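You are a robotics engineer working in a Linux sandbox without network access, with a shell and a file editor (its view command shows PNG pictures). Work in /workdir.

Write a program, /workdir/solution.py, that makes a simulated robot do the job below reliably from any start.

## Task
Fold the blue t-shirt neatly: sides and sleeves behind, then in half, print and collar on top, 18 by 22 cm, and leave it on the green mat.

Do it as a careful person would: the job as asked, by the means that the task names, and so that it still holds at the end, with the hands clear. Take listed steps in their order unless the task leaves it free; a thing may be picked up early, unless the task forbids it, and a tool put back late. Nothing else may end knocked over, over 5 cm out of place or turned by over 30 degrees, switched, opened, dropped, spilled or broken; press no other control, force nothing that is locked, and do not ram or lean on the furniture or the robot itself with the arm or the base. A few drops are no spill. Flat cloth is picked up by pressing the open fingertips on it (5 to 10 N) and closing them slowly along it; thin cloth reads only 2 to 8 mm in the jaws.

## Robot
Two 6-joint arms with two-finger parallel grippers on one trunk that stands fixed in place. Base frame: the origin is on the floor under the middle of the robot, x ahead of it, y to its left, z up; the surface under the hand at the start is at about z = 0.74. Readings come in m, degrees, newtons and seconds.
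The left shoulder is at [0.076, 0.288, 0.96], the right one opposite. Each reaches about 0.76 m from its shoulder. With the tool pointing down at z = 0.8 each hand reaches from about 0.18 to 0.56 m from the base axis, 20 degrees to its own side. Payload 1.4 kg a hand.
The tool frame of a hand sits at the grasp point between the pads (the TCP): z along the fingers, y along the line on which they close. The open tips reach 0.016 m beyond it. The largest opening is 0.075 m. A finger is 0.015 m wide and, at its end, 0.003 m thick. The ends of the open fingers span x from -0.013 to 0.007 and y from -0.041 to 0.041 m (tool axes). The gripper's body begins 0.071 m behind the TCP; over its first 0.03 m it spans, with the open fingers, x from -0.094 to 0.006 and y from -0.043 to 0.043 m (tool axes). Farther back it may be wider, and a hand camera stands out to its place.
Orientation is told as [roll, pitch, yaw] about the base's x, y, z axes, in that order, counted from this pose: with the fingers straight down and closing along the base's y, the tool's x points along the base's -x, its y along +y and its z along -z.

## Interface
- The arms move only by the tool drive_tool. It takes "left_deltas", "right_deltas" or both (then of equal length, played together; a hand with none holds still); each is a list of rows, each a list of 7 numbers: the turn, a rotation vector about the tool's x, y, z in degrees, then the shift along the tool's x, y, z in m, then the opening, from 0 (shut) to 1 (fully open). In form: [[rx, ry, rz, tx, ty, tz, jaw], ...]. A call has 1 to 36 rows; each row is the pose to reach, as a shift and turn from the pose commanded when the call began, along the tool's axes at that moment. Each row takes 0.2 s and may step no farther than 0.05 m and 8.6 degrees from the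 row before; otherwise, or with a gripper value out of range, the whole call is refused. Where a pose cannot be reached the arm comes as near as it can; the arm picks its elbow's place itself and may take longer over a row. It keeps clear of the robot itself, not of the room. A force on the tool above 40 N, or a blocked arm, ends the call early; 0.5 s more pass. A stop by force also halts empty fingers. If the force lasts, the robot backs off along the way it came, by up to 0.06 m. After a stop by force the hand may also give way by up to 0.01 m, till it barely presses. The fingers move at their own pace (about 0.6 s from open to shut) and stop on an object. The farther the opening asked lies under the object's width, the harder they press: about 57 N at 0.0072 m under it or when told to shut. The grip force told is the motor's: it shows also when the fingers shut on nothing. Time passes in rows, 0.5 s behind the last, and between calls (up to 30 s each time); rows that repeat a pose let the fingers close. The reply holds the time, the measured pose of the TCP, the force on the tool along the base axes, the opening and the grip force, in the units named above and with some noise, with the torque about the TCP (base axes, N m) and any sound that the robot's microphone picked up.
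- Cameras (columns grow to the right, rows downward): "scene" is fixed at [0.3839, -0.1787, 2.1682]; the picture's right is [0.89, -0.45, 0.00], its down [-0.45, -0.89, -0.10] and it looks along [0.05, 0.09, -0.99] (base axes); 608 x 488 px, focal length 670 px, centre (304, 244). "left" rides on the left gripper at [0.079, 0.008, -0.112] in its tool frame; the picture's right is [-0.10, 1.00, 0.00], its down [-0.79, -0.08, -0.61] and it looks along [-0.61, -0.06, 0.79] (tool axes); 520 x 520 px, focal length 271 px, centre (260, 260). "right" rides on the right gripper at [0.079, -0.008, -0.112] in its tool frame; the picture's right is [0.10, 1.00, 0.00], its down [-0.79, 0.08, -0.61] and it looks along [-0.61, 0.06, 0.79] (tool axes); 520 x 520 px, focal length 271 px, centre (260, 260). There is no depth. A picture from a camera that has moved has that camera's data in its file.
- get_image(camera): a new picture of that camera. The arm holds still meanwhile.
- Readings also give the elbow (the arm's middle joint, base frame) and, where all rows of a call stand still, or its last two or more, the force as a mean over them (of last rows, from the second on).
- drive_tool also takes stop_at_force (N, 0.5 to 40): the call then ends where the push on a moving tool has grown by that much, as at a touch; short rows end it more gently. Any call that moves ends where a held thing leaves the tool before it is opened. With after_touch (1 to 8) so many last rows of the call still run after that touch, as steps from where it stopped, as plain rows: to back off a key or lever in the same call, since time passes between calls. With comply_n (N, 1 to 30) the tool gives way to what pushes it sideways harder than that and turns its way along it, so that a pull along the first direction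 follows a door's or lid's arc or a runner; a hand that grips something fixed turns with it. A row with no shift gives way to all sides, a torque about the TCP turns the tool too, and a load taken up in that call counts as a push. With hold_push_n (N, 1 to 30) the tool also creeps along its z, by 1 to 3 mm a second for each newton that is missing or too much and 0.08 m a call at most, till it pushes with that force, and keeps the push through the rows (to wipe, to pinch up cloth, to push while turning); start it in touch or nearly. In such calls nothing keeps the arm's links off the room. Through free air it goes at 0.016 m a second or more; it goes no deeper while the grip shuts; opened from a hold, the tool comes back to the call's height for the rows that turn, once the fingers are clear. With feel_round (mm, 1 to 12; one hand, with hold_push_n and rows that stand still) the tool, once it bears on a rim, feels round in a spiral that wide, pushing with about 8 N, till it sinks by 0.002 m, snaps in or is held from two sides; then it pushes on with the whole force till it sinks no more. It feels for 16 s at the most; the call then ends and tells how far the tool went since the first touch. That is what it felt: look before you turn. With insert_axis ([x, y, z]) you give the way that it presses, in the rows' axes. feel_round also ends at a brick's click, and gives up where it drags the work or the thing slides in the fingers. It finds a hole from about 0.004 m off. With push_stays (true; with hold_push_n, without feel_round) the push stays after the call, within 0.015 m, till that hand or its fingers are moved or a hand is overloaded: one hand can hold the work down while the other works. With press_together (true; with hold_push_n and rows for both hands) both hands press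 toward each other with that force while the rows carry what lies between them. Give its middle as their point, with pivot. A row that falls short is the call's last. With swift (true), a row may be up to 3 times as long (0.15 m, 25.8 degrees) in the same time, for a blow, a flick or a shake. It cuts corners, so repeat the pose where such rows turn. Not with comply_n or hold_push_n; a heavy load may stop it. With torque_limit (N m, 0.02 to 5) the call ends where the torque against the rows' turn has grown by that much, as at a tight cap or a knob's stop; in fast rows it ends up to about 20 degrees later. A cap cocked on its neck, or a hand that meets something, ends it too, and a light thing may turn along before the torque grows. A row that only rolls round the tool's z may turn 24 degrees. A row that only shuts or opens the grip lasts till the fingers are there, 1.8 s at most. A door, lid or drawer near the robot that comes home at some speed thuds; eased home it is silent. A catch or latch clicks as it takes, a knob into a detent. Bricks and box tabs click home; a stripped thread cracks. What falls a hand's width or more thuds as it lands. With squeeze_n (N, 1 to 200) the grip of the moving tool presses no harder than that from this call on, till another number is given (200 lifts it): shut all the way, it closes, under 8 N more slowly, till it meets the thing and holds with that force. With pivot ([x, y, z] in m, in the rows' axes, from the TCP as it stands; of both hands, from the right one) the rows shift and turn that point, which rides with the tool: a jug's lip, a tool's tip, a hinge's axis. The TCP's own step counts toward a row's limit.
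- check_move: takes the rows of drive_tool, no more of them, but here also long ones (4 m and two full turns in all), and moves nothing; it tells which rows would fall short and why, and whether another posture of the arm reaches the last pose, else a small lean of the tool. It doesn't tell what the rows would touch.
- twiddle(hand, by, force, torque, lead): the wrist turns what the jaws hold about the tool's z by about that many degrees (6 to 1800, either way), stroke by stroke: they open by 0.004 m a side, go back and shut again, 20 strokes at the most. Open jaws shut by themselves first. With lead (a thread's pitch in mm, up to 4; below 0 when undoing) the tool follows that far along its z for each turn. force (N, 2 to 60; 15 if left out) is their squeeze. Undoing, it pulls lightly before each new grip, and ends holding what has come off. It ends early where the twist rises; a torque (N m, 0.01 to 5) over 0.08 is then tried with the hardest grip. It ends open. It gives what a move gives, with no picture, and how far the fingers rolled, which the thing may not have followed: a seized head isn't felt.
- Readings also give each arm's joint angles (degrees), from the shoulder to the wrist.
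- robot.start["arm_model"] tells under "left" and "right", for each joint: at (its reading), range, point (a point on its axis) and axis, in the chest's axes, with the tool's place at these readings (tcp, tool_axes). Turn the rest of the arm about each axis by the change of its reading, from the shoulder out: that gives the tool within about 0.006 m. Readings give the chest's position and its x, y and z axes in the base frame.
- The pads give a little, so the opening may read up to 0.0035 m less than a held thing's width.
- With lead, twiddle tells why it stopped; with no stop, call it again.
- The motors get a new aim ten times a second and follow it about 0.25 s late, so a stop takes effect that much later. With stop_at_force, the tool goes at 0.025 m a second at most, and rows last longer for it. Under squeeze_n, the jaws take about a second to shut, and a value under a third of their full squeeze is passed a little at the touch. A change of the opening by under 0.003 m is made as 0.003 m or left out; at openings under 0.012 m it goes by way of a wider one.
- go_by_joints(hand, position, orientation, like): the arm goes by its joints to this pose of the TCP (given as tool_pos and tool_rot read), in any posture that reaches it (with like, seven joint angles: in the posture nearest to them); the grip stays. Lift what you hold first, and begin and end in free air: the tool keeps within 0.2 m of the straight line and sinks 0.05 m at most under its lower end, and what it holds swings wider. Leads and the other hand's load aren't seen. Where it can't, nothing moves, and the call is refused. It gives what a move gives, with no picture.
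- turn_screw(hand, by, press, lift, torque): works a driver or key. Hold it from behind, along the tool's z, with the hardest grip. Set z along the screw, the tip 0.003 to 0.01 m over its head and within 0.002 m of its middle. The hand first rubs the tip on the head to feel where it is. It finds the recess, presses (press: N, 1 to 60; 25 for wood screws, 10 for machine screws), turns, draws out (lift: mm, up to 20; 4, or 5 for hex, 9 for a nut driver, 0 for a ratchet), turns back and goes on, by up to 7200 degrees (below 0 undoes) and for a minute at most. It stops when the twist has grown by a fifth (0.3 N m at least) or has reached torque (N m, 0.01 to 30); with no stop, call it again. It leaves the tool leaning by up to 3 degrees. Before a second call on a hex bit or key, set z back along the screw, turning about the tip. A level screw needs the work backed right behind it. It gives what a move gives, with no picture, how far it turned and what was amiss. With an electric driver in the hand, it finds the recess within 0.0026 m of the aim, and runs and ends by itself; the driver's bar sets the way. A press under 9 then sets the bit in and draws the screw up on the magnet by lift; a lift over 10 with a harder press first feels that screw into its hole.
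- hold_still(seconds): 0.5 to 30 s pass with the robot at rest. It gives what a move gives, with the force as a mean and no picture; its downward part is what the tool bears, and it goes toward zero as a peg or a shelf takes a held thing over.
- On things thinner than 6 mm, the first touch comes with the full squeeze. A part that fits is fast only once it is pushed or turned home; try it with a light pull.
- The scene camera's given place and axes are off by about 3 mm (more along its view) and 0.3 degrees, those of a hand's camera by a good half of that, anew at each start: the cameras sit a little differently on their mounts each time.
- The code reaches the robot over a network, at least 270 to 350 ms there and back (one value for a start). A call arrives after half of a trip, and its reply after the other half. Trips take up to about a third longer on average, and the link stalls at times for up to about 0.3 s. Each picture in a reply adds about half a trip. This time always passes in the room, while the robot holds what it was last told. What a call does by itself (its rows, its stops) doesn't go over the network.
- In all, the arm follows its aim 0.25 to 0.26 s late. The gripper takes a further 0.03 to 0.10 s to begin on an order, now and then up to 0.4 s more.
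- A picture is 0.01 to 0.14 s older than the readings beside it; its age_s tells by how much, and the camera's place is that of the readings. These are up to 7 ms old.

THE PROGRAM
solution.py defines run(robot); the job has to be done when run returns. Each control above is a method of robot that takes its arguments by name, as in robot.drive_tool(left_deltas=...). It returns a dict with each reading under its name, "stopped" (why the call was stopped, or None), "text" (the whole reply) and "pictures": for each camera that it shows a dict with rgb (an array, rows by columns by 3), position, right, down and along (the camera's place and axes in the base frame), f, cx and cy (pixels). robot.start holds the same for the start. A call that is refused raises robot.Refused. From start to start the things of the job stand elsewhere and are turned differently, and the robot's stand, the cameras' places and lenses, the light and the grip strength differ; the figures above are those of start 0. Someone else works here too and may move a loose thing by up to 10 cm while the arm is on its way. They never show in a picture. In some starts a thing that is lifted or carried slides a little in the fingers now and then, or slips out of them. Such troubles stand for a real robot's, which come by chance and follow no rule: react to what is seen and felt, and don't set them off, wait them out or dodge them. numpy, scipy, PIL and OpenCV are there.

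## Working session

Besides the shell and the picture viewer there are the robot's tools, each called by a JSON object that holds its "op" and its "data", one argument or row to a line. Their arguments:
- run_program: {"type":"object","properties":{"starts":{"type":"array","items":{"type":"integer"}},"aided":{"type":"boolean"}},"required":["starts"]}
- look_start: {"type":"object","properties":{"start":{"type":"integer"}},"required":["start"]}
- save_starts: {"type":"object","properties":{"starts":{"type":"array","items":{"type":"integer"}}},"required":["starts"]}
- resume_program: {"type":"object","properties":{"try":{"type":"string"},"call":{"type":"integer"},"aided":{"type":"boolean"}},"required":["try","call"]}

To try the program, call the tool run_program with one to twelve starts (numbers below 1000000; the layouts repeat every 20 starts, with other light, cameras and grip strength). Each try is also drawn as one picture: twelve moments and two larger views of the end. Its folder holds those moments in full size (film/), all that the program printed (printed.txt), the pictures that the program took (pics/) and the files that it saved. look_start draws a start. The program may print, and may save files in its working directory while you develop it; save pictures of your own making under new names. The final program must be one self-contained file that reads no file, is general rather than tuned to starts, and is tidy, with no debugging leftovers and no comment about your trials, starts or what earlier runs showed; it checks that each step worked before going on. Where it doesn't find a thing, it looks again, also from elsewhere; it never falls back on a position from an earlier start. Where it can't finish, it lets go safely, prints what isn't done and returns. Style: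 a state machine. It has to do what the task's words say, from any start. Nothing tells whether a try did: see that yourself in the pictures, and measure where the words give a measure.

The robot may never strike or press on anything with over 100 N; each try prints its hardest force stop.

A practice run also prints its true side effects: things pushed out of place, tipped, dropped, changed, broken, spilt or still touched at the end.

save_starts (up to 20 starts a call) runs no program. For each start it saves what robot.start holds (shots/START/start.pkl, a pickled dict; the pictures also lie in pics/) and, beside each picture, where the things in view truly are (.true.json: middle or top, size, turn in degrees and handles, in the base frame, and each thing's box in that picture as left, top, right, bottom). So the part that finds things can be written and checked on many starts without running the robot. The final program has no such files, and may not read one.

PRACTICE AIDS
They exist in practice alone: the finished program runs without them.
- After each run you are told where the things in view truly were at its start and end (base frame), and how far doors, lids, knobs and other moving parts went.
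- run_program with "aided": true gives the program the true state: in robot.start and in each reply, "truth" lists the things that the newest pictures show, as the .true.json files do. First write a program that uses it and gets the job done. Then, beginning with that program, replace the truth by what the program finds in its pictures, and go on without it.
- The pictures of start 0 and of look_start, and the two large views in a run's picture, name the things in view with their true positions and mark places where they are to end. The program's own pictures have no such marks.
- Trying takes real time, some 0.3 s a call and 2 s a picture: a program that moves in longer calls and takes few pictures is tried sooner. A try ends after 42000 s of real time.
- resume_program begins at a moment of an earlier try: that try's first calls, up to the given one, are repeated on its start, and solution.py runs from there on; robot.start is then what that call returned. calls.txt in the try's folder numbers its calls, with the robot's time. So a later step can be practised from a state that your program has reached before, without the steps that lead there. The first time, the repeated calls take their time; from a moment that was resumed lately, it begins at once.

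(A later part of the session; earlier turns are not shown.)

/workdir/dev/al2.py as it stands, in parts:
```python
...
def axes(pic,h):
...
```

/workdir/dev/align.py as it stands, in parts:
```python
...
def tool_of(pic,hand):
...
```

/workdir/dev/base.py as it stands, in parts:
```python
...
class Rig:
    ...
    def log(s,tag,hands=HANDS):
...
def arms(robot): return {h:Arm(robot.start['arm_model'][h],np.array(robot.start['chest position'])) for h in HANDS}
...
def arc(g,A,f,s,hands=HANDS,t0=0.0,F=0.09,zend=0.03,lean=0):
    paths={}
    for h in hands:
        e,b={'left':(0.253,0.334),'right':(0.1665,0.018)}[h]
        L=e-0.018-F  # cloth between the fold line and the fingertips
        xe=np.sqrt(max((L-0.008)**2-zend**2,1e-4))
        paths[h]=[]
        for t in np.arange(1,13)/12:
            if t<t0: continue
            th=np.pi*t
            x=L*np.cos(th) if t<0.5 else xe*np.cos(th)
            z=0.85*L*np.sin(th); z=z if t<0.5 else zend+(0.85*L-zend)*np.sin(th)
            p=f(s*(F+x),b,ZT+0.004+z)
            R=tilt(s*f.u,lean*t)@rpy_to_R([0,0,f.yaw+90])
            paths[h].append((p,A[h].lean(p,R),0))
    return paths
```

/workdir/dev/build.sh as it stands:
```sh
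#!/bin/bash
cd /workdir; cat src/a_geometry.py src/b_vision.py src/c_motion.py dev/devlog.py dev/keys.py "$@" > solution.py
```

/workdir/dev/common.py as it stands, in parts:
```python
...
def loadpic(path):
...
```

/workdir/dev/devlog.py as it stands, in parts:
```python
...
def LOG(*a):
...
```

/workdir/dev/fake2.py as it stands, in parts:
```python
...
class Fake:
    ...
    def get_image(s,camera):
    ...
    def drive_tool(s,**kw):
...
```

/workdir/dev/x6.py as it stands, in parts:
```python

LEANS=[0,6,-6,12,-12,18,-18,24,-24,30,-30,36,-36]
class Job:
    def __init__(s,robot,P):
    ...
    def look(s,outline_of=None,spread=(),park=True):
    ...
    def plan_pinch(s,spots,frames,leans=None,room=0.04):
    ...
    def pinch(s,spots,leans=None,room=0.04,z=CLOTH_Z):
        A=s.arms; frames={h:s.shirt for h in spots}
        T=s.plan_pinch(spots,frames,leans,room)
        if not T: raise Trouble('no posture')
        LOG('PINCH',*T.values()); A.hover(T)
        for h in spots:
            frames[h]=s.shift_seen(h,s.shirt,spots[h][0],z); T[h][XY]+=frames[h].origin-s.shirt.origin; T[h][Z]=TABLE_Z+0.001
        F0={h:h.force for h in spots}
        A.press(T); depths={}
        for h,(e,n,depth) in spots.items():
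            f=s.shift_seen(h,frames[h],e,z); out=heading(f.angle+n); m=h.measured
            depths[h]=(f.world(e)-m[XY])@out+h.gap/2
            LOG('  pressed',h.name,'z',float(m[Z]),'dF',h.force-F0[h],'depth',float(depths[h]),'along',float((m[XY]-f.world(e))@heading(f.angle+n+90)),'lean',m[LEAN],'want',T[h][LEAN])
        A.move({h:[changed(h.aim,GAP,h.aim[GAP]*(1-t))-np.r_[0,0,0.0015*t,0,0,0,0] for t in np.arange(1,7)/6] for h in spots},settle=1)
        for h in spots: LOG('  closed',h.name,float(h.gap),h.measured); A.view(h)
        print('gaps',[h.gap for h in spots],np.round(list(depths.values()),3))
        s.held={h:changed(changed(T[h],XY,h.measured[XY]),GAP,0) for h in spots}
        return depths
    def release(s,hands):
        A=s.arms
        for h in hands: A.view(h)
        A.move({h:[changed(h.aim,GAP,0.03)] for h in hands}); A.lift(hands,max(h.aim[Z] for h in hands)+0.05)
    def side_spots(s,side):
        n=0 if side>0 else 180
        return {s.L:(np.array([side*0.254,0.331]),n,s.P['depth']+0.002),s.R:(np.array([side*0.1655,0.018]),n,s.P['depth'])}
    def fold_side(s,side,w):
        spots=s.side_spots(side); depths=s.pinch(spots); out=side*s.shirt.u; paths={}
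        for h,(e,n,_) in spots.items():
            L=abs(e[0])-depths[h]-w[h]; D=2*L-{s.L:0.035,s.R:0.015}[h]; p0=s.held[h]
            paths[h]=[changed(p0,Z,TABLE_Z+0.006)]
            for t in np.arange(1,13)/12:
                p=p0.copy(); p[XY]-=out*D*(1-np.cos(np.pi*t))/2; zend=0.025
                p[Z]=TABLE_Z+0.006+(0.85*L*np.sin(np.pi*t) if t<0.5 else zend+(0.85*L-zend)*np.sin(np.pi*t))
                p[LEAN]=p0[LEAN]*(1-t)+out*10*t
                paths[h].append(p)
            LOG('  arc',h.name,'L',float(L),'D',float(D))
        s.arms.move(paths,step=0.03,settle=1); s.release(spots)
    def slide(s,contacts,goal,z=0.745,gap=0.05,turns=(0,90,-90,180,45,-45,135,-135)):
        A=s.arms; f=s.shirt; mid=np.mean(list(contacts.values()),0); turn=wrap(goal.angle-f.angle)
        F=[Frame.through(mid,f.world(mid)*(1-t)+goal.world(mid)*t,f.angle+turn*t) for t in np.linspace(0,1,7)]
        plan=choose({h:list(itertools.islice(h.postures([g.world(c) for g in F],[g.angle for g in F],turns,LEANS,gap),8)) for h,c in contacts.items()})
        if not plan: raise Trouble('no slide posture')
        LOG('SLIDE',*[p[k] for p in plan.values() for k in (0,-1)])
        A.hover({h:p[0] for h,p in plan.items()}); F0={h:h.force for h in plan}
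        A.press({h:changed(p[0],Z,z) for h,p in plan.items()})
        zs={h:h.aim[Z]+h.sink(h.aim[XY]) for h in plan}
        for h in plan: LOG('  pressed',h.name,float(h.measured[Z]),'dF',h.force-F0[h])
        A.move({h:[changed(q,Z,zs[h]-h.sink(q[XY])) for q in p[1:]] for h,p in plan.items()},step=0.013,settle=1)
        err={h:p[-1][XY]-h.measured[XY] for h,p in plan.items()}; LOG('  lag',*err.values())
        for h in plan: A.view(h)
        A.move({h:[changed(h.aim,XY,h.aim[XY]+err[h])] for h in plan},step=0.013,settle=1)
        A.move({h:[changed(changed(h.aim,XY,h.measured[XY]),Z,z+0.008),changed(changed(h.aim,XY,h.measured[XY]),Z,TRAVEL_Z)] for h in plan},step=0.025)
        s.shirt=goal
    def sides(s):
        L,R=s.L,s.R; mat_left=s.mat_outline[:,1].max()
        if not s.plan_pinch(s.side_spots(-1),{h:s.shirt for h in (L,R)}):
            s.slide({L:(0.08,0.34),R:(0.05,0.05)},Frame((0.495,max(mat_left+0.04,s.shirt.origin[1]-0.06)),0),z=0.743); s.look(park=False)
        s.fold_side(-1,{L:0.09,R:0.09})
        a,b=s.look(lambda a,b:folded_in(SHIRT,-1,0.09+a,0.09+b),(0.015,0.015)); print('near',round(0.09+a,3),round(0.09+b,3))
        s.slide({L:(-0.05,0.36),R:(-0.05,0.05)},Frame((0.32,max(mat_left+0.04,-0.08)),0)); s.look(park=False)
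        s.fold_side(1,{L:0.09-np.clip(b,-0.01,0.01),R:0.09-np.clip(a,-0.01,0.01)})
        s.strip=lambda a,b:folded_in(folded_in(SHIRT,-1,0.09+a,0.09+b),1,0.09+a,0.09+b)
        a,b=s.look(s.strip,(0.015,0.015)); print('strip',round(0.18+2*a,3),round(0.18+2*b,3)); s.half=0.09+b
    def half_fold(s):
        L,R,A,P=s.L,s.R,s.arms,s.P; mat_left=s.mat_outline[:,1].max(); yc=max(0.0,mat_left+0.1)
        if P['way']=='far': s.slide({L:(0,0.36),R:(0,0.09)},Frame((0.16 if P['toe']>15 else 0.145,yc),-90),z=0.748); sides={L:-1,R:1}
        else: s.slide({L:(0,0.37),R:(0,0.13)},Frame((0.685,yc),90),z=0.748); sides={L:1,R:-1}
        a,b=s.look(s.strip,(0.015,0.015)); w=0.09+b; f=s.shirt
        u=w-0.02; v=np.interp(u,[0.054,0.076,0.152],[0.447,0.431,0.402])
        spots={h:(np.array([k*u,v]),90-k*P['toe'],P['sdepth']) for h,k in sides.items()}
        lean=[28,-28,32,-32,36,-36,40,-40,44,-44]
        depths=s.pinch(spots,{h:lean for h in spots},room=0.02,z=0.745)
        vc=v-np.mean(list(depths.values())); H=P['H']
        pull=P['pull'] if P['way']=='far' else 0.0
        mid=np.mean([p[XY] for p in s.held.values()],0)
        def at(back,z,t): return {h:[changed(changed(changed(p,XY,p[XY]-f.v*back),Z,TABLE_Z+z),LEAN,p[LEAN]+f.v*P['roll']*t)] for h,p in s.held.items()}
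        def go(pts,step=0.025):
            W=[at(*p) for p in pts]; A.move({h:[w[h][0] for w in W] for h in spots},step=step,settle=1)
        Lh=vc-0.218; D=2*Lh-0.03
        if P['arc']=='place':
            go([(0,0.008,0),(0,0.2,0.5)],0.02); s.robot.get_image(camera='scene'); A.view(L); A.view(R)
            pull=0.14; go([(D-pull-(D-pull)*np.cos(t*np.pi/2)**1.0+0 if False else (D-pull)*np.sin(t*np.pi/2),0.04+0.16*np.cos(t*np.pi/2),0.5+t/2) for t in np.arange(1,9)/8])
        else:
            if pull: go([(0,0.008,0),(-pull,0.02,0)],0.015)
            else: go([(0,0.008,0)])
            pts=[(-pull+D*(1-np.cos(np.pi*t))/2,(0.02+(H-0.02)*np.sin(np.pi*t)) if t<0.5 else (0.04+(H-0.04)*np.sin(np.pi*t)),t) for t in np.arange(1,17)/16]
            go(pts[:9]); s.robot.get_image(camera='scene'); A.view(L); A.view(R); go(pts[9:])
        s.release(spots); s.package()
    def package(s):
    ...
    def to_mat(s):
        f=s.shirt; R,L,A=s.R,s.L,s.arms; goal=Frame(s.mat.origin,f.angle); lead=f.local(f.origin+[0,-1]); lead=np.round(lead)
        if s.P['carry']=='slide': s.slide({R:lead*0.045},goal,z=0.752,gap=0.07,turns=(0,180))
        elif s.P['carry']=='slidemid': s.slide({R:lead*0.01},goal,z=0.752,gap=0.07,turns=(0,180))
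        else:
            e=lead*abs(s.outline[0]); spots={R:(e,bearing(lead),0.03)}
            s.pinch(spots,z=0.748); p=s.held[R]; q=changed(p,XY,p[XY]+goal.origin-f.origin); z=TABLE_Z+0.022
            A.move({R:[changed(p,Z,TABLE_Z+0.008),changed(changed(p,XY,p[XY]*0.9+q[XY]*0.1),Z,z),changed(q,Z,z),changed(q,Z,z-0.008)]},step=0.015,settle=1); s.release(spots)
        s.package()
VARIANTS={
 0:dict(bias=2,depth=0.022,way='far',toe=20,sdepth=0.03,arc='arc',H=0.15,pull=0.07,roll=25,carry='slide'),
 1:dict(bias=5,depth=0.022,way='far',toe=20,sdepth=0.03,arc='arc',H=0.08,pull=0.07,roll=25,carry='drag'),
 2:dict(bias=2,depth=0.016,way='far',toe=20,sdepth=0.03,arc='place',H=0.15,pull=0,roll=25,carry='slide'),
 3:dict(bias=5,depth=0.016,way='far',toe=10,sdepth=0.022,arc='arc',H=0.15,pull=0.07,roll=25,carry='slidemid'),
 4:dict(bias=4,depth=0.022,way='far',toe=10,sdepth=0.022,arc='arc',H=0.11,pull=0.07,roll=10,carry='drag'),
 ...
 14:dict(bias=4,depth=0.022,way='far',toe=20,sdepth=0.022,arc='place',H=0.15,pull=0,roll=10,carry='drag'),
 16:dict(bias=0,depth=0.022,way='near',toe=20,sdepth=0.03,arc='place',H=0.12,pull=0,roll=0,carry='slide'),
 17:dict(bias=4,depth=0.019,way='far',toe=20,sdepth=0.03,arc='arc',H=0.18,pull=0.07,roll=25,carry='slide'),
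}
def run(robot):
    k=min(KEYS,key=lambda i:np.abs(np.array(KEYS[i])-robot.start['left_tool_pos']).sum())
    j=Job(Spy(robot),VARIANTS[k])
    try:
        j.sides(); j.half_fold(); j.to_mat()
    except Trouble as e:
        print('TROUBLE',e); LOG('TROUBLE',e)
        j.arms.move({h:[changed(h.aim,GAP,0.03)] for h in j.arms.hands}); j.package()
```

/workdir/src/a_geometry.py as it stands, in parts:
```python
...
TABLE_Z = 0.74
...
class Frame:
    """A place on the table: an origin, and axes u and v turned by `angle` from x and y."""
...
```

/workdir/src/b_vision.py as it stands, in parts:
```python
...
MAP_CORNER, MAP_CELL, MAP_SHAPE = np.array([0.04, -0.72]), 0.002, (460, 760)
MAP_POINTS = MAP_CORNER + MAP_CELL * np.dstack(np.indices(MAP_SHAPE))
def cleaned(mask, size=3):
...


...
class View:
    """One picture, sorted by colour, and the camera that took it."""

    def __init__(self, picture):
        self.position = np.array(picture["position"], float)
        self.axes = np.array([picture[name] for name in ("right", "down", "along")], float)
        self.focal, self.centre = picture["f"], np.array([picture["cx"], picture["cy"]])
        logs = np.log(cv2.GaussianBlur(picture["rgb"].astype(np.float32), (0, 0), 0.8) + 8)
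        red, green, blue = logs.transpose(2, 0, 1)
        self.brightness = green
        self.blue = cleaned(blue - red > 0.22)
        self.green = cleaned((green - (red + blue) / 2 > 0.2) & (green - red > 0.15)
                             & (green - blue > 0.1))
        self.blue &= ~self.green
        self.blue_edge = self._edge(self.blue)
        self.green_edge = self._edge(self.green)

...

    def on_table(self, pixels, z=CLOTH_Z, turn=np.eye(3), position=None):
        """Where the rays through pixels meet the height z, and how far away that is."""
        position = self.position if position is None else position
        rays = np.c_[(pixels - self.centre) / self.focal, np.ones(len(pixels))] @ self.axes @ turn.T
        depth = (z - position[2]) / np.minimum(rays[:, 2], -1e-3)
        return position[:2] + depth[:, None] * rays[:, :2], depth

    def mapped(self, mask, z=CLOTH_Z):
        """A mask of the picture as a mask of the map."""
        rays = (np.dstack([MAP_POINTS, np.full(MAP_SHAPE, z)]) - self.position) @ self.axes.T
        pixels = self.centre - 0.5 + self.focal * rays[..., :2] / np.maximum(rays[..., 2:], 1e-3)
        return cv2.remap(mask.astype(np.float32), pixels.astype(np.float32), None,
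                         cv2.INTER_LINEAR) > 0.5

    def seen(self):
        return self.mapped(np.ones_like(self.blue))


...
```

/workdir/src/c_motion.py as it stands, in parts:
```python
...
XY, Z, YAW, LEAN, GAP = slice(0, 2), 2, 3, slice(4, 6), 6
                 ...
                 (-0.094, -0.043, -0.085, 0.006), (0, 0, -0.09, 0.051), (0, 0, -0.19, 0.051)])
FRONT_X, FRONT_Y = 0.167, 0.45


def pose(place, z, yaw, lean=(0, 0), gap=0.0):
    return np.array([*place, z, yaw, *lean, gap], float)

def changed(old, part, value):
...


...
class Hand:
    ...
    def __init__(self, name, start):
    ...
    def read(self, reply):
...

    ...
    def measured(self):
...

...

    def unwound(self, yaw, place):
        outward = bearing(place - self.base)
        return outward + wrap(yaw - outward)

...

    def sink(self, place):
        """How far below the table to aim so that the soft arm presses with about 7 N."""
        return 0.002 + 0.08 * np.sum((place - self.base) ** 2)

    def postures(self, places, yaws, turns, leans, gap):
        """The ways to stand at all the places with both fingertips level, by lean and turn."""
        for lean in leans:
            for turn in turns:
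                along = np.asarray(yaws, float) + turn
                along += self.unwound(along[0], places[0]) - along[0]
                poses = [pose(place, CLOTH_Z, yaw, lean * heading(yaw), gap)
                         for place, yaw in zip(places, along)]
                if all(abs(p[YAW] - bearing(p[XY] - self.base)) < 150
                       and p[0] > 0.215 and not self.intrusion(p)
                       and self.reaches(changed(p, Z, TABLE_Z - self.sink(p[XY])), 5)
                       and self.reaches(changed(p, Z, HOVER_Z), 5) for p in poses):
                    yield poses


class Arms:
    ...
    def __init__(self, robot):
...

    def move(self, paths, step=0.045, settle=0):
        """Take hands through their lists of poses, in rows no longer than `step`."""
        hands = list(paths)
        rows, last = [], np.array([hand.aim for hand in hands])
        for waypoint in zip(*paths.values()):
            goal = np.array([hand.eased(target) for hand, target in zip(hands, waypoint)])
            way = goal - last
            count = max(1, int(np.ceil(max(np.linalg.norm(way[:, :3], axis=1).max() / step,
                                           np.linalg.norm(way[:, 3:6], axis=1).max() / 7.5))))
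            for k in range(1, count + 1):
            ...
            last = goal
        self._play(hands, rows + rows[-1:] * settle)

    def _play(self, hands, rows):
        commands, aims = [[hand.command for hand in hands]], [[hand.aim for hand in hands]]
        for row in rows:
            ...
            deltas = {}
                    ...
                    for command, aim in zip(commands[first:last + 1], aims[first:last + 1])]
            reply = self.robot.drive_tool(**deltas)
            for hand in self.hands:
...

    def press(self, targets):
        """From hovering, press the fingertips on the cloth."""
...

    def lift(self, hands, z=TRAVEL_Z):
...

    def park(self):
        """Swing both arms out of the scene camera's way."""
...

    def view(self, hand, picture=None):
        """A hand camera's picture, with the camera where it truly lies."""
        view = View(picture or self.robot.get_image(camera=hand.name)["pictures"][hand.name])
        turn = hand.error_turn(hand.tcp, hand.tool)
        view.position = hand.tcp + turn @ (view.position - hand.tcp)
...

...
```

View /tmp/a.png

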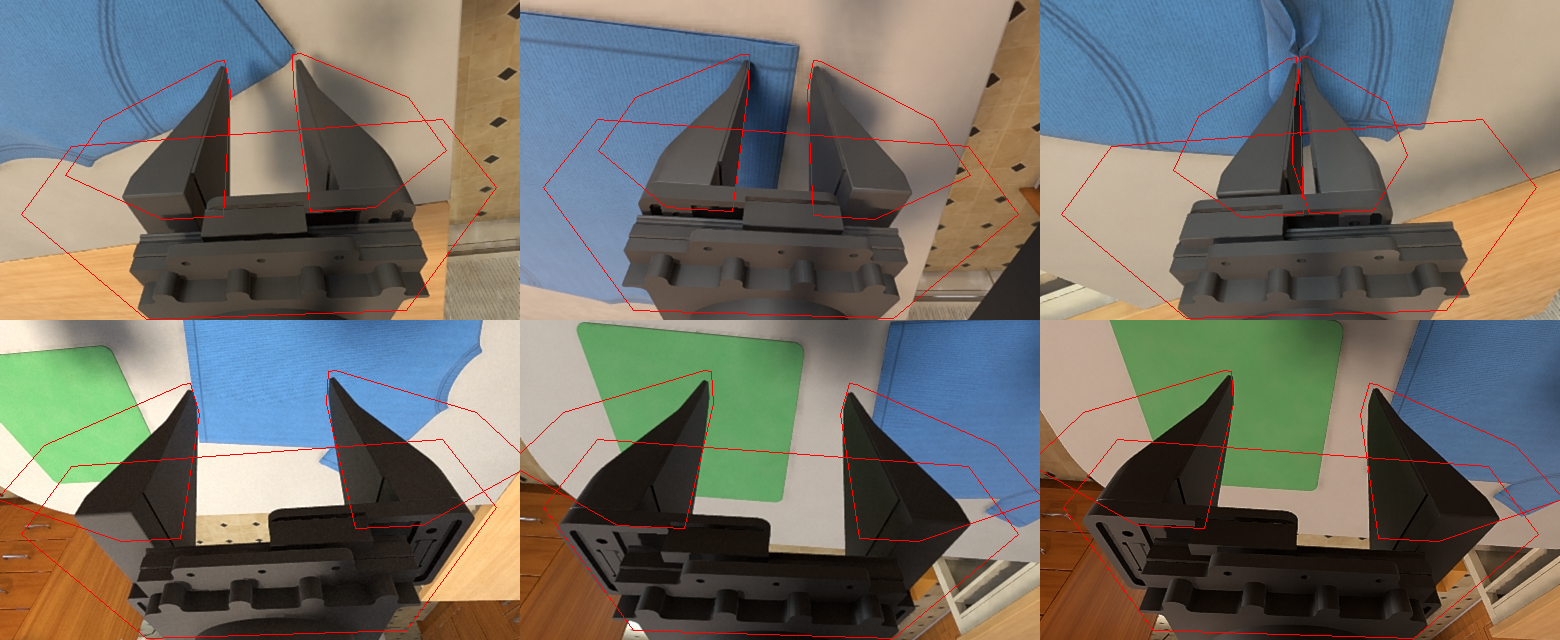

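```bash
cd /workdir && python3 - <<'EOF'
s=open('src/b_vision.py').read()
old=s[s.index('    def __init__(self, picture):'):s.index('    def on_table')]
new='''    def __init__(self, picture, gripper=()):
        """`gripper` lists the convex parts of a hand that stand in its own camera's way."""
        self.position = np.array(picture["position"], float)
        self.axes = np.array([picture[name] for name in ("right", "down", "along")], float)
        self.focal, self.centre = picture["f"], np.array([picture["cx"], picture["cy"]])
        logs = np.log(cv2.GaussianBlur(picture["rgb"].astype(np.float32), (0, 0), 0.8) + 8)
        red, green, blue = logs.transpose(2, 0, 1)
        self.green = cleaned((green - (red + blue) / 2 > 0.2) & (green - red > 0.15)
                             & (green - blue > 0.1))
        self.blue = cleaned(blue - red > 0.22) & ~self.green
        self.hidden = np.zeros(self.blue.shape, np.uint8)
        for part in gripper:
            cv2.fillConvexPoly(self.hidden, cv2.convexHull(self.pixels(part).astype(np.int32)), 1)
        self.hidden = cv2.dilate(self.hidden, np.ones((9, 9))) > 0
        self.blue_edge, self.green_edge = (self._edge(mask, green, 0.8 if gripper else 0.15)
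                                           for mask in (self.blue, self.green))

    def _edge(self, mask, brightness, darker):
        """Pixels where a mask ends on the table, and not at a dark part of the robot."""
        rows, columns = np.nonzero(mask[:, 1:] != mask[:, :-1])
        across = np.c_[columns + 1.0, rows + 0.5]
        rows, columns = np.nonzero(mask[1:] != mask[:-1])
        pixels = np.vstack([across, np.c_[columns + 0.5, rows + 1.0]])
        pixels = pixels[((pixels > 6) & (pixels < np.array(mask.shape[::-1]) - 6)).all(1)][::3]
        down, right = np.gradient(cv2.GaussianBlur(mask.astype(np.float32), (0, 0), 2))
        columns, rows = pixels.astype(int).T
        inward = np.c_[right[rows, columns], down[rows, columns]]
        inward *= 5 / (np.linalg.norm(inward, axis=1, keepdims=True) + 1e-9)
        inside, outside = (brightness[tuple((pixels + sign * inward).astype(int).T[::-1])]
                           for sign in (1, -1))
        return pixels[(outside > inside - darker) & ~self.hidden[rows, columns]]

    def pixels(self, points):
        rays = (points - self.position) @ self.axes.T
        return self.centre + self.focal * rays[..., :2] / np.maximum(rays[..., 2:], 1e-3)

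'''
s=s.replace(old,new)
s=s.replace('''        rays = (np.dstack([MAP_POINTS, np.full(MAP_SHAPE, z)]) - self.position) @ self.axes.T
        pixels = self.centre - 0.5 + self.focal * rays[..., :2] / np.maximum(rays[..., 2:], 1e-3)
''','''        pixels = self.pixels(np.dstack([MAP_POINTS, np.full(MAP_SHAPE, z)])) - 0.5
''').replace("return self.mapped(np.ones_like(self.blue))","return self.mapped(~self.hidden)")
open('src/b_vision.py','w').write(s)
s=open('src/c_motion.py').read()
s=s.replace('''FRONT_X, FRONT_Y = 0.167, 0.45
''','''FRONT_X, FRONT_Y = 0.167, 0.45
FINGER = np.array([(x, y, z) for x in (0.007, -0.013) for y, z in (
    (0, 0.016), (0.003, 0.016), (0.029, -0.058), (0.029, -0.072), (0, -0.072))])
PALM = np.array(list(itertools.product((0.009, -0.05), (-0.05, 0.05), (-0.065, -0.14))))
''')
s=s.replace('''        view = View(picture or self.robot.get_image(camera=hand.name)["pictures"][hand.name])
''','''        finger = FINGER + [0, hand.gap / 2, 0]
        view = View(picture or self.robot.get_image(camera=hand.name)["pictures"][hand.name],
                    [hand.tcp + part @ hand.tool.T for part in (finger, finger * [1, -1, 1], PALM)])
''')
s=s.replace("def move(self, paths, step=0.045, settle=0):","def move(self, paths, step=0.045, settle=0, **options):")
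s=s.replace("self._play(hands, rows + rows[-1:] * settle)","self._play(hands, rows + rows[-1:] * settle, options)")
s=s.replace("def _play(self, hands, rows):","def _play(self, hands, rows, options):").replace("self.robot.drive_tool(**deltas)","self.robot.drive_tool(**deltas, **options)")
old=s[s.index('    def press(self'):s.index('    def park(')]
new='''    def press(self, targets, push):
        """From hovering, ease the fingertips down and press them on the cloth with `push` N."""
        paths = {}
        for hand, target in targets.items():
            lag = changed(hand.aim - hand.measured, GAP, 0)
            heights = 0.018, 0.01, 0.006, 0.002, -0.001, -0.6 * push * hand.give(target[XY])
            paths[hand] = [changed(target, Z, target[Z] + height) + lag for height in heights]
        self.move(paths, step=0.014)
        self.move({hand: [hand.aim] for hand in targets}, settle=4, hold_push_n=push)

    def rise(self, hands, height, push):
        """Stop pressing, and raise the fingertips by `height` from where they are."""
        paths = {}
        for hand in hands:
            here = changed(hand.aim, XY, hand.measured[XY])
            unloaded = hand.aim[Z] + push * hand.give(here[XY]) + 0.008
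            paths[hand] = [changed(here, Z, unloaded), changed(here, Z, unloaded + height)]
        self.move(paths, step=0.02)
        for hand in hands:
            hand.find_height()

'''
s=s.replace(old,new)
old=s[s.index('    def sink(self'):s.index('    def postures(')]
new='''    def give(self, place):
        """How far the soft arm gives, in m for each N that it presses down there."""
        return 0.011 * np.sum((place - self.base) ** 2)

'''
s=s.replace(old,new).replace("TABLE_Z - self.sink(p[XY])","TABLE_Z - 7 * self.give(p[XY])")
s=s.replace('''    def unwound(self''','''    def find_height(self):
        """After a held push has shifted the command, reckon its height from the risen hand."""
        shift = np.array([0, 0, self.measured[Z] + 0.005 - self.aim[Z]])
        self.aim = changed(self.aim, Z, self.aim[Z] + shift[2])
        self.command = self.command[0] + shift, self.command[1]

    def unwound(self''')
open('src/c_motion.py','w').write(s)

s=open('dev/x6.py').read()
s=s.replace("A.press(T); depths={}","A.press(T,s.P['push']); depths={}")
s=s.replace("for t in np.arange(1,7)/6] for h in spots},settle=1)","for t in np.arange(1,7)/6] for h in spots},settle=1,hold_push_n=s.P['push'])")
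s=s.replace("for h in spots}\n        return depths","for h in spots}\n        A.rise(spots,0.008,s.P['push']); LOG('  risen',*[h.measured[:3] for h in spots],*[h.gap for h in spots])\n        if min(h.gap for h in spots)<0.0008: print('EMPTY')\n        return depths")
s=s.replace("A.move({h:[changed(h.aim,GAP,0.03)] for h in hands}); A.lift(hands,max(h.aim[Z] for h in hands)+0.05)","A.move({h:[changed(h.aim,GAP,0.03)] for h in hands}); A.move({h:[changed(h.aim,Z,h.aim[Z]+0.05)] for h in hands},step=0.025)")
s=s.replace("np.array([side*0.254,0.331]),n,s.P['depth']+0.002","np.array([side*0.256,s.P['v']]),n,s.P['tipdepth']")
s=s.replace("{s.L:0.035,s.R:0.015}","{s.L:0.05,s.R:0.007}").replace("paths[h]=[changed(p0,Z,TABLE_Z+0.006)]","paths[h]=[]").replace("for t in np.arange(1,13)/12:\n                p=p0","for t in np.arange(2,13)/12:\n                p=p0")
old=s[s.index("        A.press({h:changed(p[0],Z,z)"):s.index("        s.shirt=goal\n")]
new='''        push=s.P['slide']; A.press({h:changed(p[0],Z,z) for h,p in plan.items()},push)
        zs={h:h.aim[Z]+push*h.give(h.aim[XY]) for h in plan}
        for h in plan: LOG('  pressed',h.name,float(h.measured[Z]),'dF',h.force-F0[h])
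        A.move({h:[changed(q,Z,zs[h]-push*h.give(q[XY])) for q in p[1:]] for h,p in plan.items()},step=0.013,settle=1,hold_push_n=push)
        for k in range(2):
            err={h:p[-1][XY]-h.measured[XY] for h,p in plan.items()}; LOG('  lag',*err.values())
            if max(map(np.linalg.norm,err.values()))<0.006: break
            A.move({h:[changed(h.aim,XY,h.aim[XY]+err[h])] for h in plan},step=0.013,settle=1,hold_push_n=push)
        for h in plan: A.view(h)
        A.rise(plan,0.05,push)
'''
s=s.replace(old,new)
s=s.replace("s.slide({L:(0.08,0.34),R:(0.05,0.05)},Frame((0.495,max(mat_left+0.04,s.shirt.origin[1]-0.06)),0),z=0.743)","s.slide({L:(0.06,0.33),R:(0.02,0.035)},Frame((0.495,max(mat_left+0.04,-0.08)),0),z=0.743)")
s=s.replace("s.slide({L:(-0.05,0.36),R:(-0.05,0.05)},Frame((0.32,max(mat_left+0.04,-0.08)),0)); s.look(park=False)",
"""for k in range(2):
            s.slide({L:(-0.045,0.36),R:(-0.045,0.05)},Frame((0.315,max(mat_left+0.04,-0.08)),1),gap=0.03,turns=(90,-90)); s.look(park=False)
            if s.plan_pinch(s.side_spots(1),{h:s.shirt for h in (L,R)}): break""")
s=s.replace("24,-24,30,-30,36,-36]\nclass","24,-24,30,-30,36,-36,42,-42]\nclass")
s=s.replace("go([(0,0.008,0),(0,0.2,0.5)],0.02)","go([(0,0.2,0.5)],0.02)").replace("go([(0,0.008,0),(-pull,0.02,0)],0.015)\n            else: go([(0,0.008,0)])","go([(-pull,0.02,0)],0.015)")
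s=s.replace("[changed(p,Z,TABLE_Z+0.008),changed(changed(p,XY,p[XY]*0.9","[changed(changed(p,XY,p[XY]*0.9")
s=s.replace("        j.arms.move({h:[changed(h.aim,GAP,0.03)] for h in j.arms.hands}); j.package()","        for k in range(3):\n            try: j.arms.move({h:[changed(h.aim,GAP,0.03)] for h in j.arms.hands}); j.package(); break\n            except Trouble: pass")
s=s.replace("def run(robot):",'''for n,(k,v) in enumerate(VARIANTS.items()):
    v.update(bias=(2,2,0,4,2)[n%5],depth=(0.018,0.022)[n%2],tipdepth=(0.016,0.02,0.013)[n%3],v=(0.337,0.342)[n//5],push=(5,5,7)[n%3],slide=(2,3.5)[n%2])
def run(robot):''')
open('dev/x6.py','w').write(s)
EOF
dev/build.sh dev/x6.py; for i in 0 1 2 3 4 6 7 14 16 17; do python3 dev/fake2.py $i 2>&1 | grep -v "^gaps\|^near\|^strip" | head -5 | tr '\n' ' '; done
cat > /tmp/t3.py <<'EOF'
import sys,glob; sys.path.insert(0,'/workdir/dev')
exec(''.join(open('/workdir/src/'+f).read() for f in ('a_geometry.py','b_vision.py','c_motion.py')))
from common import loadpic
from align import tool_of
fs=[('runs/006_start0/pics/006_left.png',0.0374),('runs/006_start0/pics/007_right.png',0.0351),('runs/006_start7/pics/006_left.png',0.031),('runs/006_start2/pics/000_left.png',0.0749)]
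ims=[]
for f,g in fs:
    p=loadpic('/workdir/'+f); t,R=tool_of(p,'left' if 'left' in f else 'right'); fi=FINGER+[0,g/2,0]
    v=View(p,[t+x@R.T for x in (fi,fi*[1,-1,1],PALM)]); im=p['rgb'].copy(); im[v.hidden,1]+=40
    for q in v.blue_edge.astype(int): cv2.circle(im,tuple(q),1,(255,0,0),-1)
    ims.append(im[120:450,60:460])
cv2.imwrite('/tmp/a.png',np.hstack(ims)[...,::-1])
EOF
python3 /tmp/t3.py
```

```text
===== 0 T 160 ===== 1 T 159 ===== 2 T 173 ===== 3 T 157 ===== 4 T 160 ===== 6 T 159 ===== 7 T 168 ===== 14 T 173 ===== 16 TROUBLE no slide posture T 148 ===== 17 T 178 
```

View /tmp/a.png

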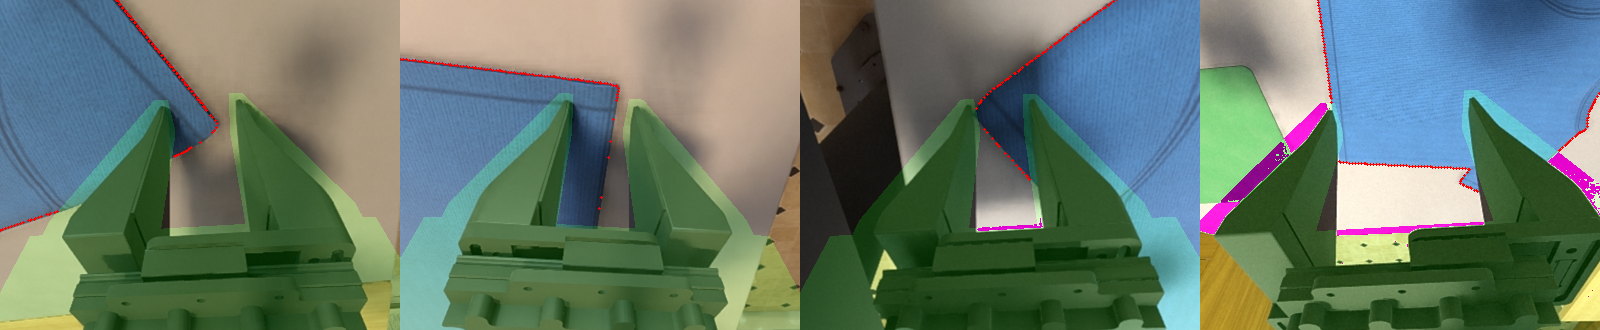

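```bash
cd /workdir && python3 - <<'EOF'
s=open('src/b_vision.py').read()
s=s.replace("- 6)).all(1)][::3]\n","- 6)).all(1)]\n        pixels = np.random.default_rng(0).permutation(pixels)[::3]\n")
open('src/b_vision.py','w').write(s)
s=open('src/c_motion.py').read()
old=s[s.index('FINGER = '):s.index('PALM = ')]
s=s.replace(old,'''FINGER = np.array([(x, y, z) for back, wide, z in ((-0.013, 0.003, 0.016), (-0.06, 0.029, -0.058),
                                                   (-0.06, 0.029, -0.072))
                   for x in (back, 0.007) for y in (0, wide)])
''')
open('src/c_motion.py','w').write(s)
s=open('dev/x6.py').read()
s=s.replace("way='near',toe=20,sdepth=0.03,arc='place',H=0.12,pull=0,roll=0,carry='slide'","way='far',toe=20,sdepth=0.016,arc='arc',H=0.13,pull=0.07,roll=0,carry='slide'")
open('dev/x6.py','w').write(s)
EOF
dev/build.sh dev/x6.py; python3 dev/fake2.py 16 2>&1 | tail -2
```

```text
gaps [0.002, 0.002] [0.016 0.016]
T 175
```

{"op": "run_program", "data": {
  "starts": [0,1,2,3,4,6,7,14,16,17],
  "aided": true
}}

```text
start 0: the program ran to its end; ended at 124 s after 58 calls; force stops 0; side effects: none; picture: runs/007_start0/film.png
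truly, at the start (base frame, m): green mat top [0.55, -0.302, 0.743], turned -90.0 degrees; blue t-shirt middle [0.493, 0.213, 0.742], its own corners (two of the hem, then the upper outer ends) [[0.593, -0.054, 0.742], [0.271, 0.033, 0.742], [0.279, 0.39, 0.743], [0.766, 0.257, 0.743]], the middle of its top edge [0.546, 0.408, 0.742], 100% lying open
truly, at the end (base frame, m): green mat top [0.55, -0.302, 0.743], turned -90.0 degrees; blue t-shirt middle [0.38, 0.022, 0.746], its own corners (two of the hem, then the upper outer ends) [[0.169, -0.056, 0.763], [0.163, 0.005, 0.751], [0.495, 0.012, 0.753], [0.474, 0.083, 0.756]], the middle of its top edge [0.575, 0.053, 0.742], 55% lying open
gaps [0.0031, 0.002] [0.017 0.02 ]
near 0.092 0.105
gaps [0.002, 0.0016] [0.018 0.016]
strip 0.185 0.197
TROUBLE stopped in row 3 (left hand): the arm was blocked (forearm on the other arm); the commanded pose is now the measured one

start 1: the program ran to its end; ended at 147 s after 66 calls; force stops 0; side effects: none; picture: runs/007_start1/film.png
truly, at the start (base frame, m): green mat top [0.55, -0.302, 0.743], turned -90.0 degrees; blue t-shirt middle [0.503, 0.225, 0.742], its own corners (two of the hem, then the upper outer ends) [[0.676, -0.002, 0.742], [0.343, -0.011, 0.742], [0.247, 0.333, 0.743], [0.752, 0.347, 0.743]], the middle of its top edge [0.497, 0.428, 0.742], 100% lying open
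truly, at the end (base frame, m): green mat top [0.55, -0.302, 0.743], turned -90.0 degrees; blue t-shirt middle [0.417, 0.003, 0.747], its own corners (two of the hem, then the upper outer ends) [[0.195, -0.023, 0.75], [0.197, 0.045, 0.758], [0.524, -0.041, 0.752], [0.524, 0.052, 0.762]], the middle of its top edge [0.613, -0.004, 0.742], 56% lying open
gaps [0.002, 0.0021] [0.019 0.024]
near 0.101 0.102
gaps [0.002, 0.0023] [0.019 0.022]
strip 0.19 0.191
TROUBLE a hand could not reach its pose
package [0.196 0.436] 0.94 0.762

start 2: the program ran to its end; ended at 139 s after 65 calls; force stops 0; side effects: none; picture: runs/007_start2/film.png
truly, at the start (base frame, m): green mat top [0.5, -0.202, 0.743], turned -90.0 degrees; blue t-shirt middle [0.424, 0.281, 0.742], its own corners (two of the hem, then the upper outer ends) [[0.556, 0.028, 0.742], [0.226, 0.076, 0.742], [0.191, 0.431, 0.743], [0.69, 0.359, 0.743]], the middle of its top edge [0.453, 0.482, 0.742], 100% lying open
truly, at the end (base frame, m): green mat top [0.5, -0.202, 0.743], turned -90.0 degrees; blue t-shirt middle [0.376, 0.048, 0.744], its own corners (two of the hem, then the upper outer ends) [[0.166, -0.035, 0.765], [0.133, 0.144, 0.742], [0.462, 0.277, 0.741], [0.488, 0.077, 0.755]], the middle of its top edge [0.579, 0.045, 0.742], 78% lying open
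gaps [0.0, 0.0] [0.012 0.011]
EMPTY
near 0.16 0.164
gaps [0.0011, 0.0018] [0.014 0.017]
strip 0.245 0.264
TROUBLE stopped in row 3 (left hand): the arm was blocked (forearm on the other arm); the commanded pose is now the measured one
package [0.445 0.342] 0.74 0.766

start 3: the program ran to its end; ended at 129 s after 64 calls; force stops 1, the hardest at 40 N; side effects: none; picture: runs/007_start3/film.png
truly, at the start (base frame, m): green mat top [0.55, -0.252, 0.743], turned -90.0 degrees; blue t-shirt middle [0.49, 0.208, 0.742], its own corners (two of the hem, then the upper outer ends) [[0.586, -0.061, 0.742], [0.266, 0.031, 0.742], [0.279, 0.387, 0.743], [0.764, 0.249, 0.743]], the middle of its top edge [0.545, 0.403, 0.742], 100% lying open
truly, at the end (base frame, m): green mat top [0.55, -0.252, 0.743], turned -90.0 degrees; blue t-shirt middle [0.382, 0.0, 0.746], its own corners (two of the hem, then the upper outer ends) [[0.162, -0.033, 0.762], [0.16, 0.044, 0.751], [0.487, -0.051, 0.749], [0.487, 0.021, 0.772]], the middle of its top edge [0.583, -0.001, 0.742], 56% lying open
gaps [0.0019, 0.0023] [0.016 0.024]
near 0.095 0.091
gaps [0.0015, 0.0023] [0.014 0.024]
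strip 0.188 0.188
TROUBLE stopped in row 5 (left hand): the force on the tool passed its limit at 40 N (the readings are from after the stop); the commanded pose is now the measured one
package [0.193 0.446] 0.93 0.772

start 4: the program ran to its end; ended at 119 s after 59 calls; force stops 0; side effects: none; picture: runs/007_start4/film.png
truly, at the start (base frame, m): green mat top [0.55, -0.302, 0.743], turned -90.0 degrees; blue t-shirt middle [0.471, 0.142, 0.742], its own corners (two of the hem, then the upper outer ends) [[0.603, -0.111, 0.742], [0.273, -0.064, 0.742], [0.237, 0.291, 0.743], [0.737, 0.22, 0.743]], the middle of its top edge [0.499, 0.343, 0.742], 100% lying open
truly, at the end (base frame, m): green mat top [0.55, -0.302, 0.743], turned -90.0 degrees; blue t-shirt middle [0.373, -0.005, 0.746], its own corners (two of the hem, then the upper outer ends) [[0.17, -0.148, 0.746], [0.152, 0.033, 0.756], [0.486, -0.051, 0.75], [0.479, 0.038, 0.754]], the middle of its top edge [0.575, -0.01, 0.742], 59% lying open
gaps [0.0017, 0.0019] [0.021 0.017]
near 0.089 0.102
gaps [0.0013, 0.0] [0.016 0.018]
EMPTY
strip 0.211 0.19
TROUBLE stopped in row 3 (left hand): the arm was blocked (arm near the other arm); the commanded pose is now the measured one

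start 6: the program ran to its end; ended at 124 s after 61 calls; force stops 0; side effects: none; picture: runs/007_start6/film.png
truly, at the start (base frame, m): green mat top [0.55, -0.202, 0.743], turned -90.0 degrees; blue t-shirt middle [0.479, 0.271, 0.742], its own corners (two of the hem, then the upper outer ends) [[0.618, 0.022, 0.742], [0.287, 0.06, 0.742], [0.241, 0.414, 0.743], [0.743, 0.356, 0.743]], the middle of its top edge [0.502, 0.472, 0.742], 100% lying open
truly, at the end (base frame, m): green mat top [0.55, -0.202, 0.743], turned -90.0 degrees; blue t-shirt middle [0.401, 0.056, 0.745], its own corners (two of the hem, then the upper outer ends) [[0.177, -0.103, 0.743], [0.193, 0.112, 0.752], [0.515, 0.278, 0.741], [0.544, -0.123, 0.748]], the middle of its top edge [0.592, 0.038, 0.742], 85% lying open
gaps [0.0, 0.0023] [0.011 0.023]
EMPTY
near 0.097 0.136
gaps [0.0, 0.0] [0.009 0.018]
EMPTY
strip 0.267 0.325
TROUBLE a hand could not reach its pose

start 7: the program ran to its end; ended at 202 s after 98 calls; force stops 0; side effects: none; picture: runs/007_start7/film.png
truly, at the start (base frame, m): green mat top [0.55, -0.302, 0.743], turned -90.0 degrees; blue t-shirt middle [0.487, 0.184, 0.742], its own corners (two of the hem, then the upper outer ends) [[0.685, -0.022, 0.742], [0.355, -0.069, 0.742], [0.221, 0.262, 0.743], [0.721, 0.333, 0.743]], the middle of its top edge [0.459, 0.385, 0.742], 100% lying open
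truly, at the end (base frame, m): green mat top [0.55, -0.302, 0.743], turned -90.0 degrees; blue t-shirt middle [0.559, -0.13, 0.755], its own corners (two of the hem, then the upper outer ends) [[0.678, -0.053, 0.756], [0.68, -0.157, 0.763], [0.576, -0.097, 0.757], [0.542, -0.157, 0.747]], the middle of its top edge [0.644, -0.156, 0.755], 31% lying open
gaps [0.0005, 0.0021] [0.016 0.02 ]
EMPTY
near 0.094 0.105
gaps [0.0016, 0.0016] [0.018 0.019]
strip 0.191 0.195
gaps [0.0016, 0.0018] [0.024 0.028]
package [0.199 0.229] 0.86 0.781
package [0.231 0.232] 0.79 0.786

start 14: the program ran to its end; ended at 143 s after 70 calls; force stops 0; side effects: none; picture: runs/007_start14/film.png
truly, at the start (base frame, m): green mat top [0.5, -0.202, 0.743], turned -90.0 degrees; blue t-shirt middle [0.435, 0.254, 0.742], its own corners (two of the hem, then the upper outer ends) [[0.599, 0.02, 0.742], [0.266, 0.025, 0.742], [0.184, 0.372, 0.743], [0.689, 0.366, 0.743]], the middle of its top edge [0.438, 0.457, 0.742], 100% lying open
truly, at the end (base frame, m): green mat top [0.5, -0.202, 0.743], turned -90.0 degrees; blue t-shirt middle [0.394, 0.045, 0.746], its own corners (two of the hem, then the upper outer ends) [[0.183, -0.02, 0.756], [0.154, 0.1, 0.757], [0.485, 0.023, 0.751], [0.507, 0.087, 0.756]], the middle of its top edge [0.593, 0.067, 0.742], 60% lying open
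gaps [0.0009, 0.0] [0.021 0.019]
EMPTY
near 0.129 0.095
gaps [0.0018, 0.0025] [0.021 0.022]
strip 0.219 0.197
TROUBLE stopped in row 1 (left hand): the arm was blocked (forearm on the other arm); the commanded pose is now the measured one

start 16: the program ran to its end; ended at 101 s after 50 calls; force stops 0; side effects: none; picture: runs/007_start16/film.png
truly, at the start (base frame, m): green mat top [0.55, -0.352, 0.743], turned -90.0 degrees; blue t-shirt middle [0.46, 0.148, 0.742], its own corners (two of the hem, then the upper outer ends) [[0.647, -0.067, 0.742], [0.316, -0.098, 0.742], [0.199, 0.239, 0.743], [0.701, 0.285, 0.743]], the middle of its top edge [0.442, 0.35, 0.742], 100% lying open
truly, at the end (base frame, m): green mat top [0.55, -0.352, 0.743], turned -90.0 degrees; blue t-shirt middle [0.337, 0.151, 0.743], its own corners (two of the hem, then the upper outer ends) [[0.489, -0.072, 0.742], [0.285, -0.069, 0.763], [0.153, 0.211, 0.689], [0.567, 0.272, 0.741]], the middle of its top edge [0.321, 0.354, 0.742], 87% lying open
gaps [0.0, 0.0018] [0.013 0.016]
EMPTY
near 0.072 0.126
gaps [0.0016, 0.0018] [0.015 0.016]
TROUBLE stopped in row 3 (left hand): the held thing left the tool; the commanded pose is now the measured one
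package [0.402 0.434] 0.72 0.771

start 17: the program ran to its end; ended at 31 s after 14 calls; force stops 0; side effects: none; picture: runs/007_start17/film.png
truly, at the start (base frame, m): green mat top [0.5, -0.202, 0.743], turned -90.0 degrees; blue t-shirt middle [0.409, 0.351, 0.742], its own corners (two of the hem, then the upper outer ends) [[0.544, 0.1, 0.742], [0.214, 0.143, 0.742], [0.173, 0.497, 0.743], [0.674, 0.432, 0.743]], the middle of its top edge [0.435, 0.552, 0.742], 100% lying open
truly, at the end (base frame, m): green mat top [0.5, -0.202, 0.743], turned -90.0 degrees; blue t-shirt middle [0.499, 0.218, 0.742], its own corners (two of the hem, then the upper outer ends) [[0.678, 0.001, 0.742], [0.353, -0.022, 0.742], [0.244, 0.32, 0.742], [0.74, 0.341, 0.741]], the middle of its top edge [0.491, 0.416, 0.742], 100% lying open
TROUBLE a hand could not reach its pose
package [0.499 0.437] 0.68 0.752
```

```bash
cd /workdir; for i in 0 1 2 3 4 6 7 14 16; do echo "== $i"; grep "pressed l.*depth\|pressed r.*depth\|closed" runs/007_start$i/log.txt | head -8 | awk '/pressed/{d[$2]=$4" "$6" d="$8" al="$10} /closed/{print $2,d[$2],"gap",$3,$4}' | cut -c1-150; done
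```

```text
== 0
left 0.7401 [-0.3,2.,5.4] d=0.01662 al=-0.0009621 gap 0.0031 [0.277,0.39,0.741,75.458,3.344,-2.002,0.003]
right 0.743 [-3.4,-5.1,6.9] d=0.01957 al=-0.001687 gap 0.002 [0.281,0.052,0.744,75.127,3.607,-1.473,0.002]
left 0.7432 [-5.5,0.8,5.] d=0.01844 al=0.0004896 gap 0.002 [0.581,0.251,0.744,89.789,-1.778,-0.971,0.002]
right 0.741 [-1.1,1.1,4.8] d=0.01563 al=0.003406 gap 0.0016 [0.477,-0.069,0.741,89.863,-1.679,-0.145,0.002]
== 1
left 0.7424 [-1.4,2.2,5.6] d=0.01881 al=-0.001262 gap 0.002 [0.251,0.322,0.743,-88.91,4.004,0.856,0.002]
right 0.7418 [-2.2,-4.6,5.5] d=0.02378 al=0.000713 gap 0.0021 [0.348,0.012,0.742,91.971,4.221,-0.506,0.002]
left 0.7413 [-1.2,0.1,4.4] d=0.0193 al=-0.0002502 gap 0.002 [0.574,0.254,0.741,89.545,-1.699,-0.641,0.002]
right 0.7411 [0.7,0.6,4.7] d=0.0218 al=0.001102 gap 0.0023 [0.469,-0.068,0.741,89.489,-2.256,-0.423,0.002]
== 2
left 0.7414 [-3.4,-1.9,10.2] d=0.0123 al=0.003093 gap 0 [0.247,0.319,0.741,-90.087,1.571,1.055,0.]
right 0.7438 [-6.2,-5.2,6.3] d=0.01114 al=0.002755 gap 0 [0.352,-0.009,0.743,91.201,1.159,-1.018,0.]
left 0.7397 [-6.2,0.8,6.2] d=0.01449 al=-0.0004698 gap 0.0011 [0.571,0.317,0.739,90.185,1.136,-0.976,0.001]
right 0.745 [1.,-0.2,6.7] d=0.01666 al=0.0004196 gap 0.0018 [0.483,-0.001,0.745,90.261,0.866,13.372,0.002]
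== 3
left 0.7418 [-0.9,-2.1,9.] d=0.01568 al=0.002109 gap 0.0019 [0.281,0.377,0.742,74.823,5.471,-2.461,0.002]
right 0.7435 [-0.9,-1.,6.6] d=0.02359 al=-8.078e-05 gap 0.0023 [0.282,0.054,0.744,74.827,5.57,-1.577,0.002]
left 0.7418 [4.8,0.3,6.7] d=0.01374 al=0.0005209 gap 0.0015 [0.582,0.256,0.742,88.688,-2.218,-0.801,0.002]
right 0.7415 [-2.4,-2.4,5.5] d=0.02396 al=-0.001421 gap 0.0023 [0.478,-0.058,0.741,88.667,-4.315,-0.365,0.002]
== 4
left 0.7395 [-1.5,0.4,6.6] d=0.02098 al=0.0006853 gap 0.0017 [0.244,0.283,0.74,-98.316,3.903,0.224,0.002]
right 0.7406 [-1.7,1.4,5.2] d=0.01714 al=-0.002024 gap 0.0019 [0.283,-0.049,0.741,82.773,3.621,-0.836,0.002]
left 0.7402 [12.4,0.7,5.2] d=0.01578 al=0.001293 gap 0.0013 [0.572,0.256,0.741,90.675,-0.957,-0.902,0.001]
right 0.7401 [0.,0.2,4.9] d=0.01764 al=0.00125 gap 0 [0.482,-0.066,0.74,90.826,-2.265,-0.468,0.]
== 6
left 0.7414 [-2.7,1.6,9.6] d=0.0109 al=-0.003007 gap 0 [0.244,0.405,0.742,83.72,4.07,-1.09,0.]
right 0.7432 [0.2,-0.1,6.9] d=0.0233 al=-0.001413 gap 0.0023 [0.3,0.083,0.743,83.634,4.712,-0.671,0.002]
left 0.7467 [18.2,2.7,7.3] d=0.008877 al=-0.0009162 gap 0 [0.562,0.334,0.747,92.379,-0.784,-0.931,0.]
right 0.7433 [-2.2,-2.5,6.3] d=0.01832 al=0.002933 gap 0 [0.484,0.016,0.743,91.942,-1.904,12.706,0.]
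== 7
left 0.7411 [-2.1,0.3,7.7] d=0.01592 al=-0.0006592 gap 0.0005 [0.259,0.254,0.741,-89.65,3.786,1.271,0.001]
right 0.7401 [-1.6,-1.,4.9] d=0.02046 al=-0.0006833 gap 0.0021 [0.353,-0.06,0.74,90.742,3.815,-0.382,0.002]
left 0.7389 [-3.1,0.2,4.3] d=0.01799 al=0.001909 gap 0.0016 [0.571,0.261,0.739,91.428,-2.576,-0.578,0.002]
right 0.7398 [-2.5,-1.4,3.9] d=0.0191 al=0.0007238 gap 0.0016 [0.488,-0.057,0.74,91.147,-2.198,-0.481,0.002]
== 14
left 0.7402 [-2.,-1.9,4.9] d=0.02103 al=0.002664 gap 0.0009 [0.25,0.324,0.74,-89.842,1.585,1.053,0.001]
right 0.7414 [-5.3,-4.8,5.3] d=0.01916 al=0.002188 gap 0 [0.348,0.007,0.741,91.293,1.383,-0.896,0.]
left 0.7426 [-1.7,0.2,5.6] d=0.0212 al=-0.002716 gap 0.0018 [0.575,0.325,0.742,89.832,-0.228,-0.503,0.002]
right 0.7423 [-8.7,-7.4,6.] d=0.02233 al=0.001069 gap 0.0025 [0.481,0.002,0.742,90.092,-0.404,5.974,0.003]
== 16
left 0.7397 [-2.5,-1.2,6.4] d=0.01322 al=0.0001969 gap 0 [0.244,0.266,0.74,-91.28,5.558,1.243,0.]
right 0.7418 [-4.5,0.1,7.] d=0.01561 al=-0.004576 gap 0.0018 [0.341,-0.065,0.741,88.68,6.102,-0.517,0.002]
left 0.7394 [10.1,-0.2,6.] d=0.01481 al=-0.0002051 gap 0.0016 [0.568,0.269,0.739,90.914,-3.025,-1.304,0.002]
right 0.7443 [-0.2,-0.2,7.6] d=0.01631 al=0.0007092 gap 0.0018 [0.481,-0.059,0.744,90.793,-3.581,0.018,0.002]
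```

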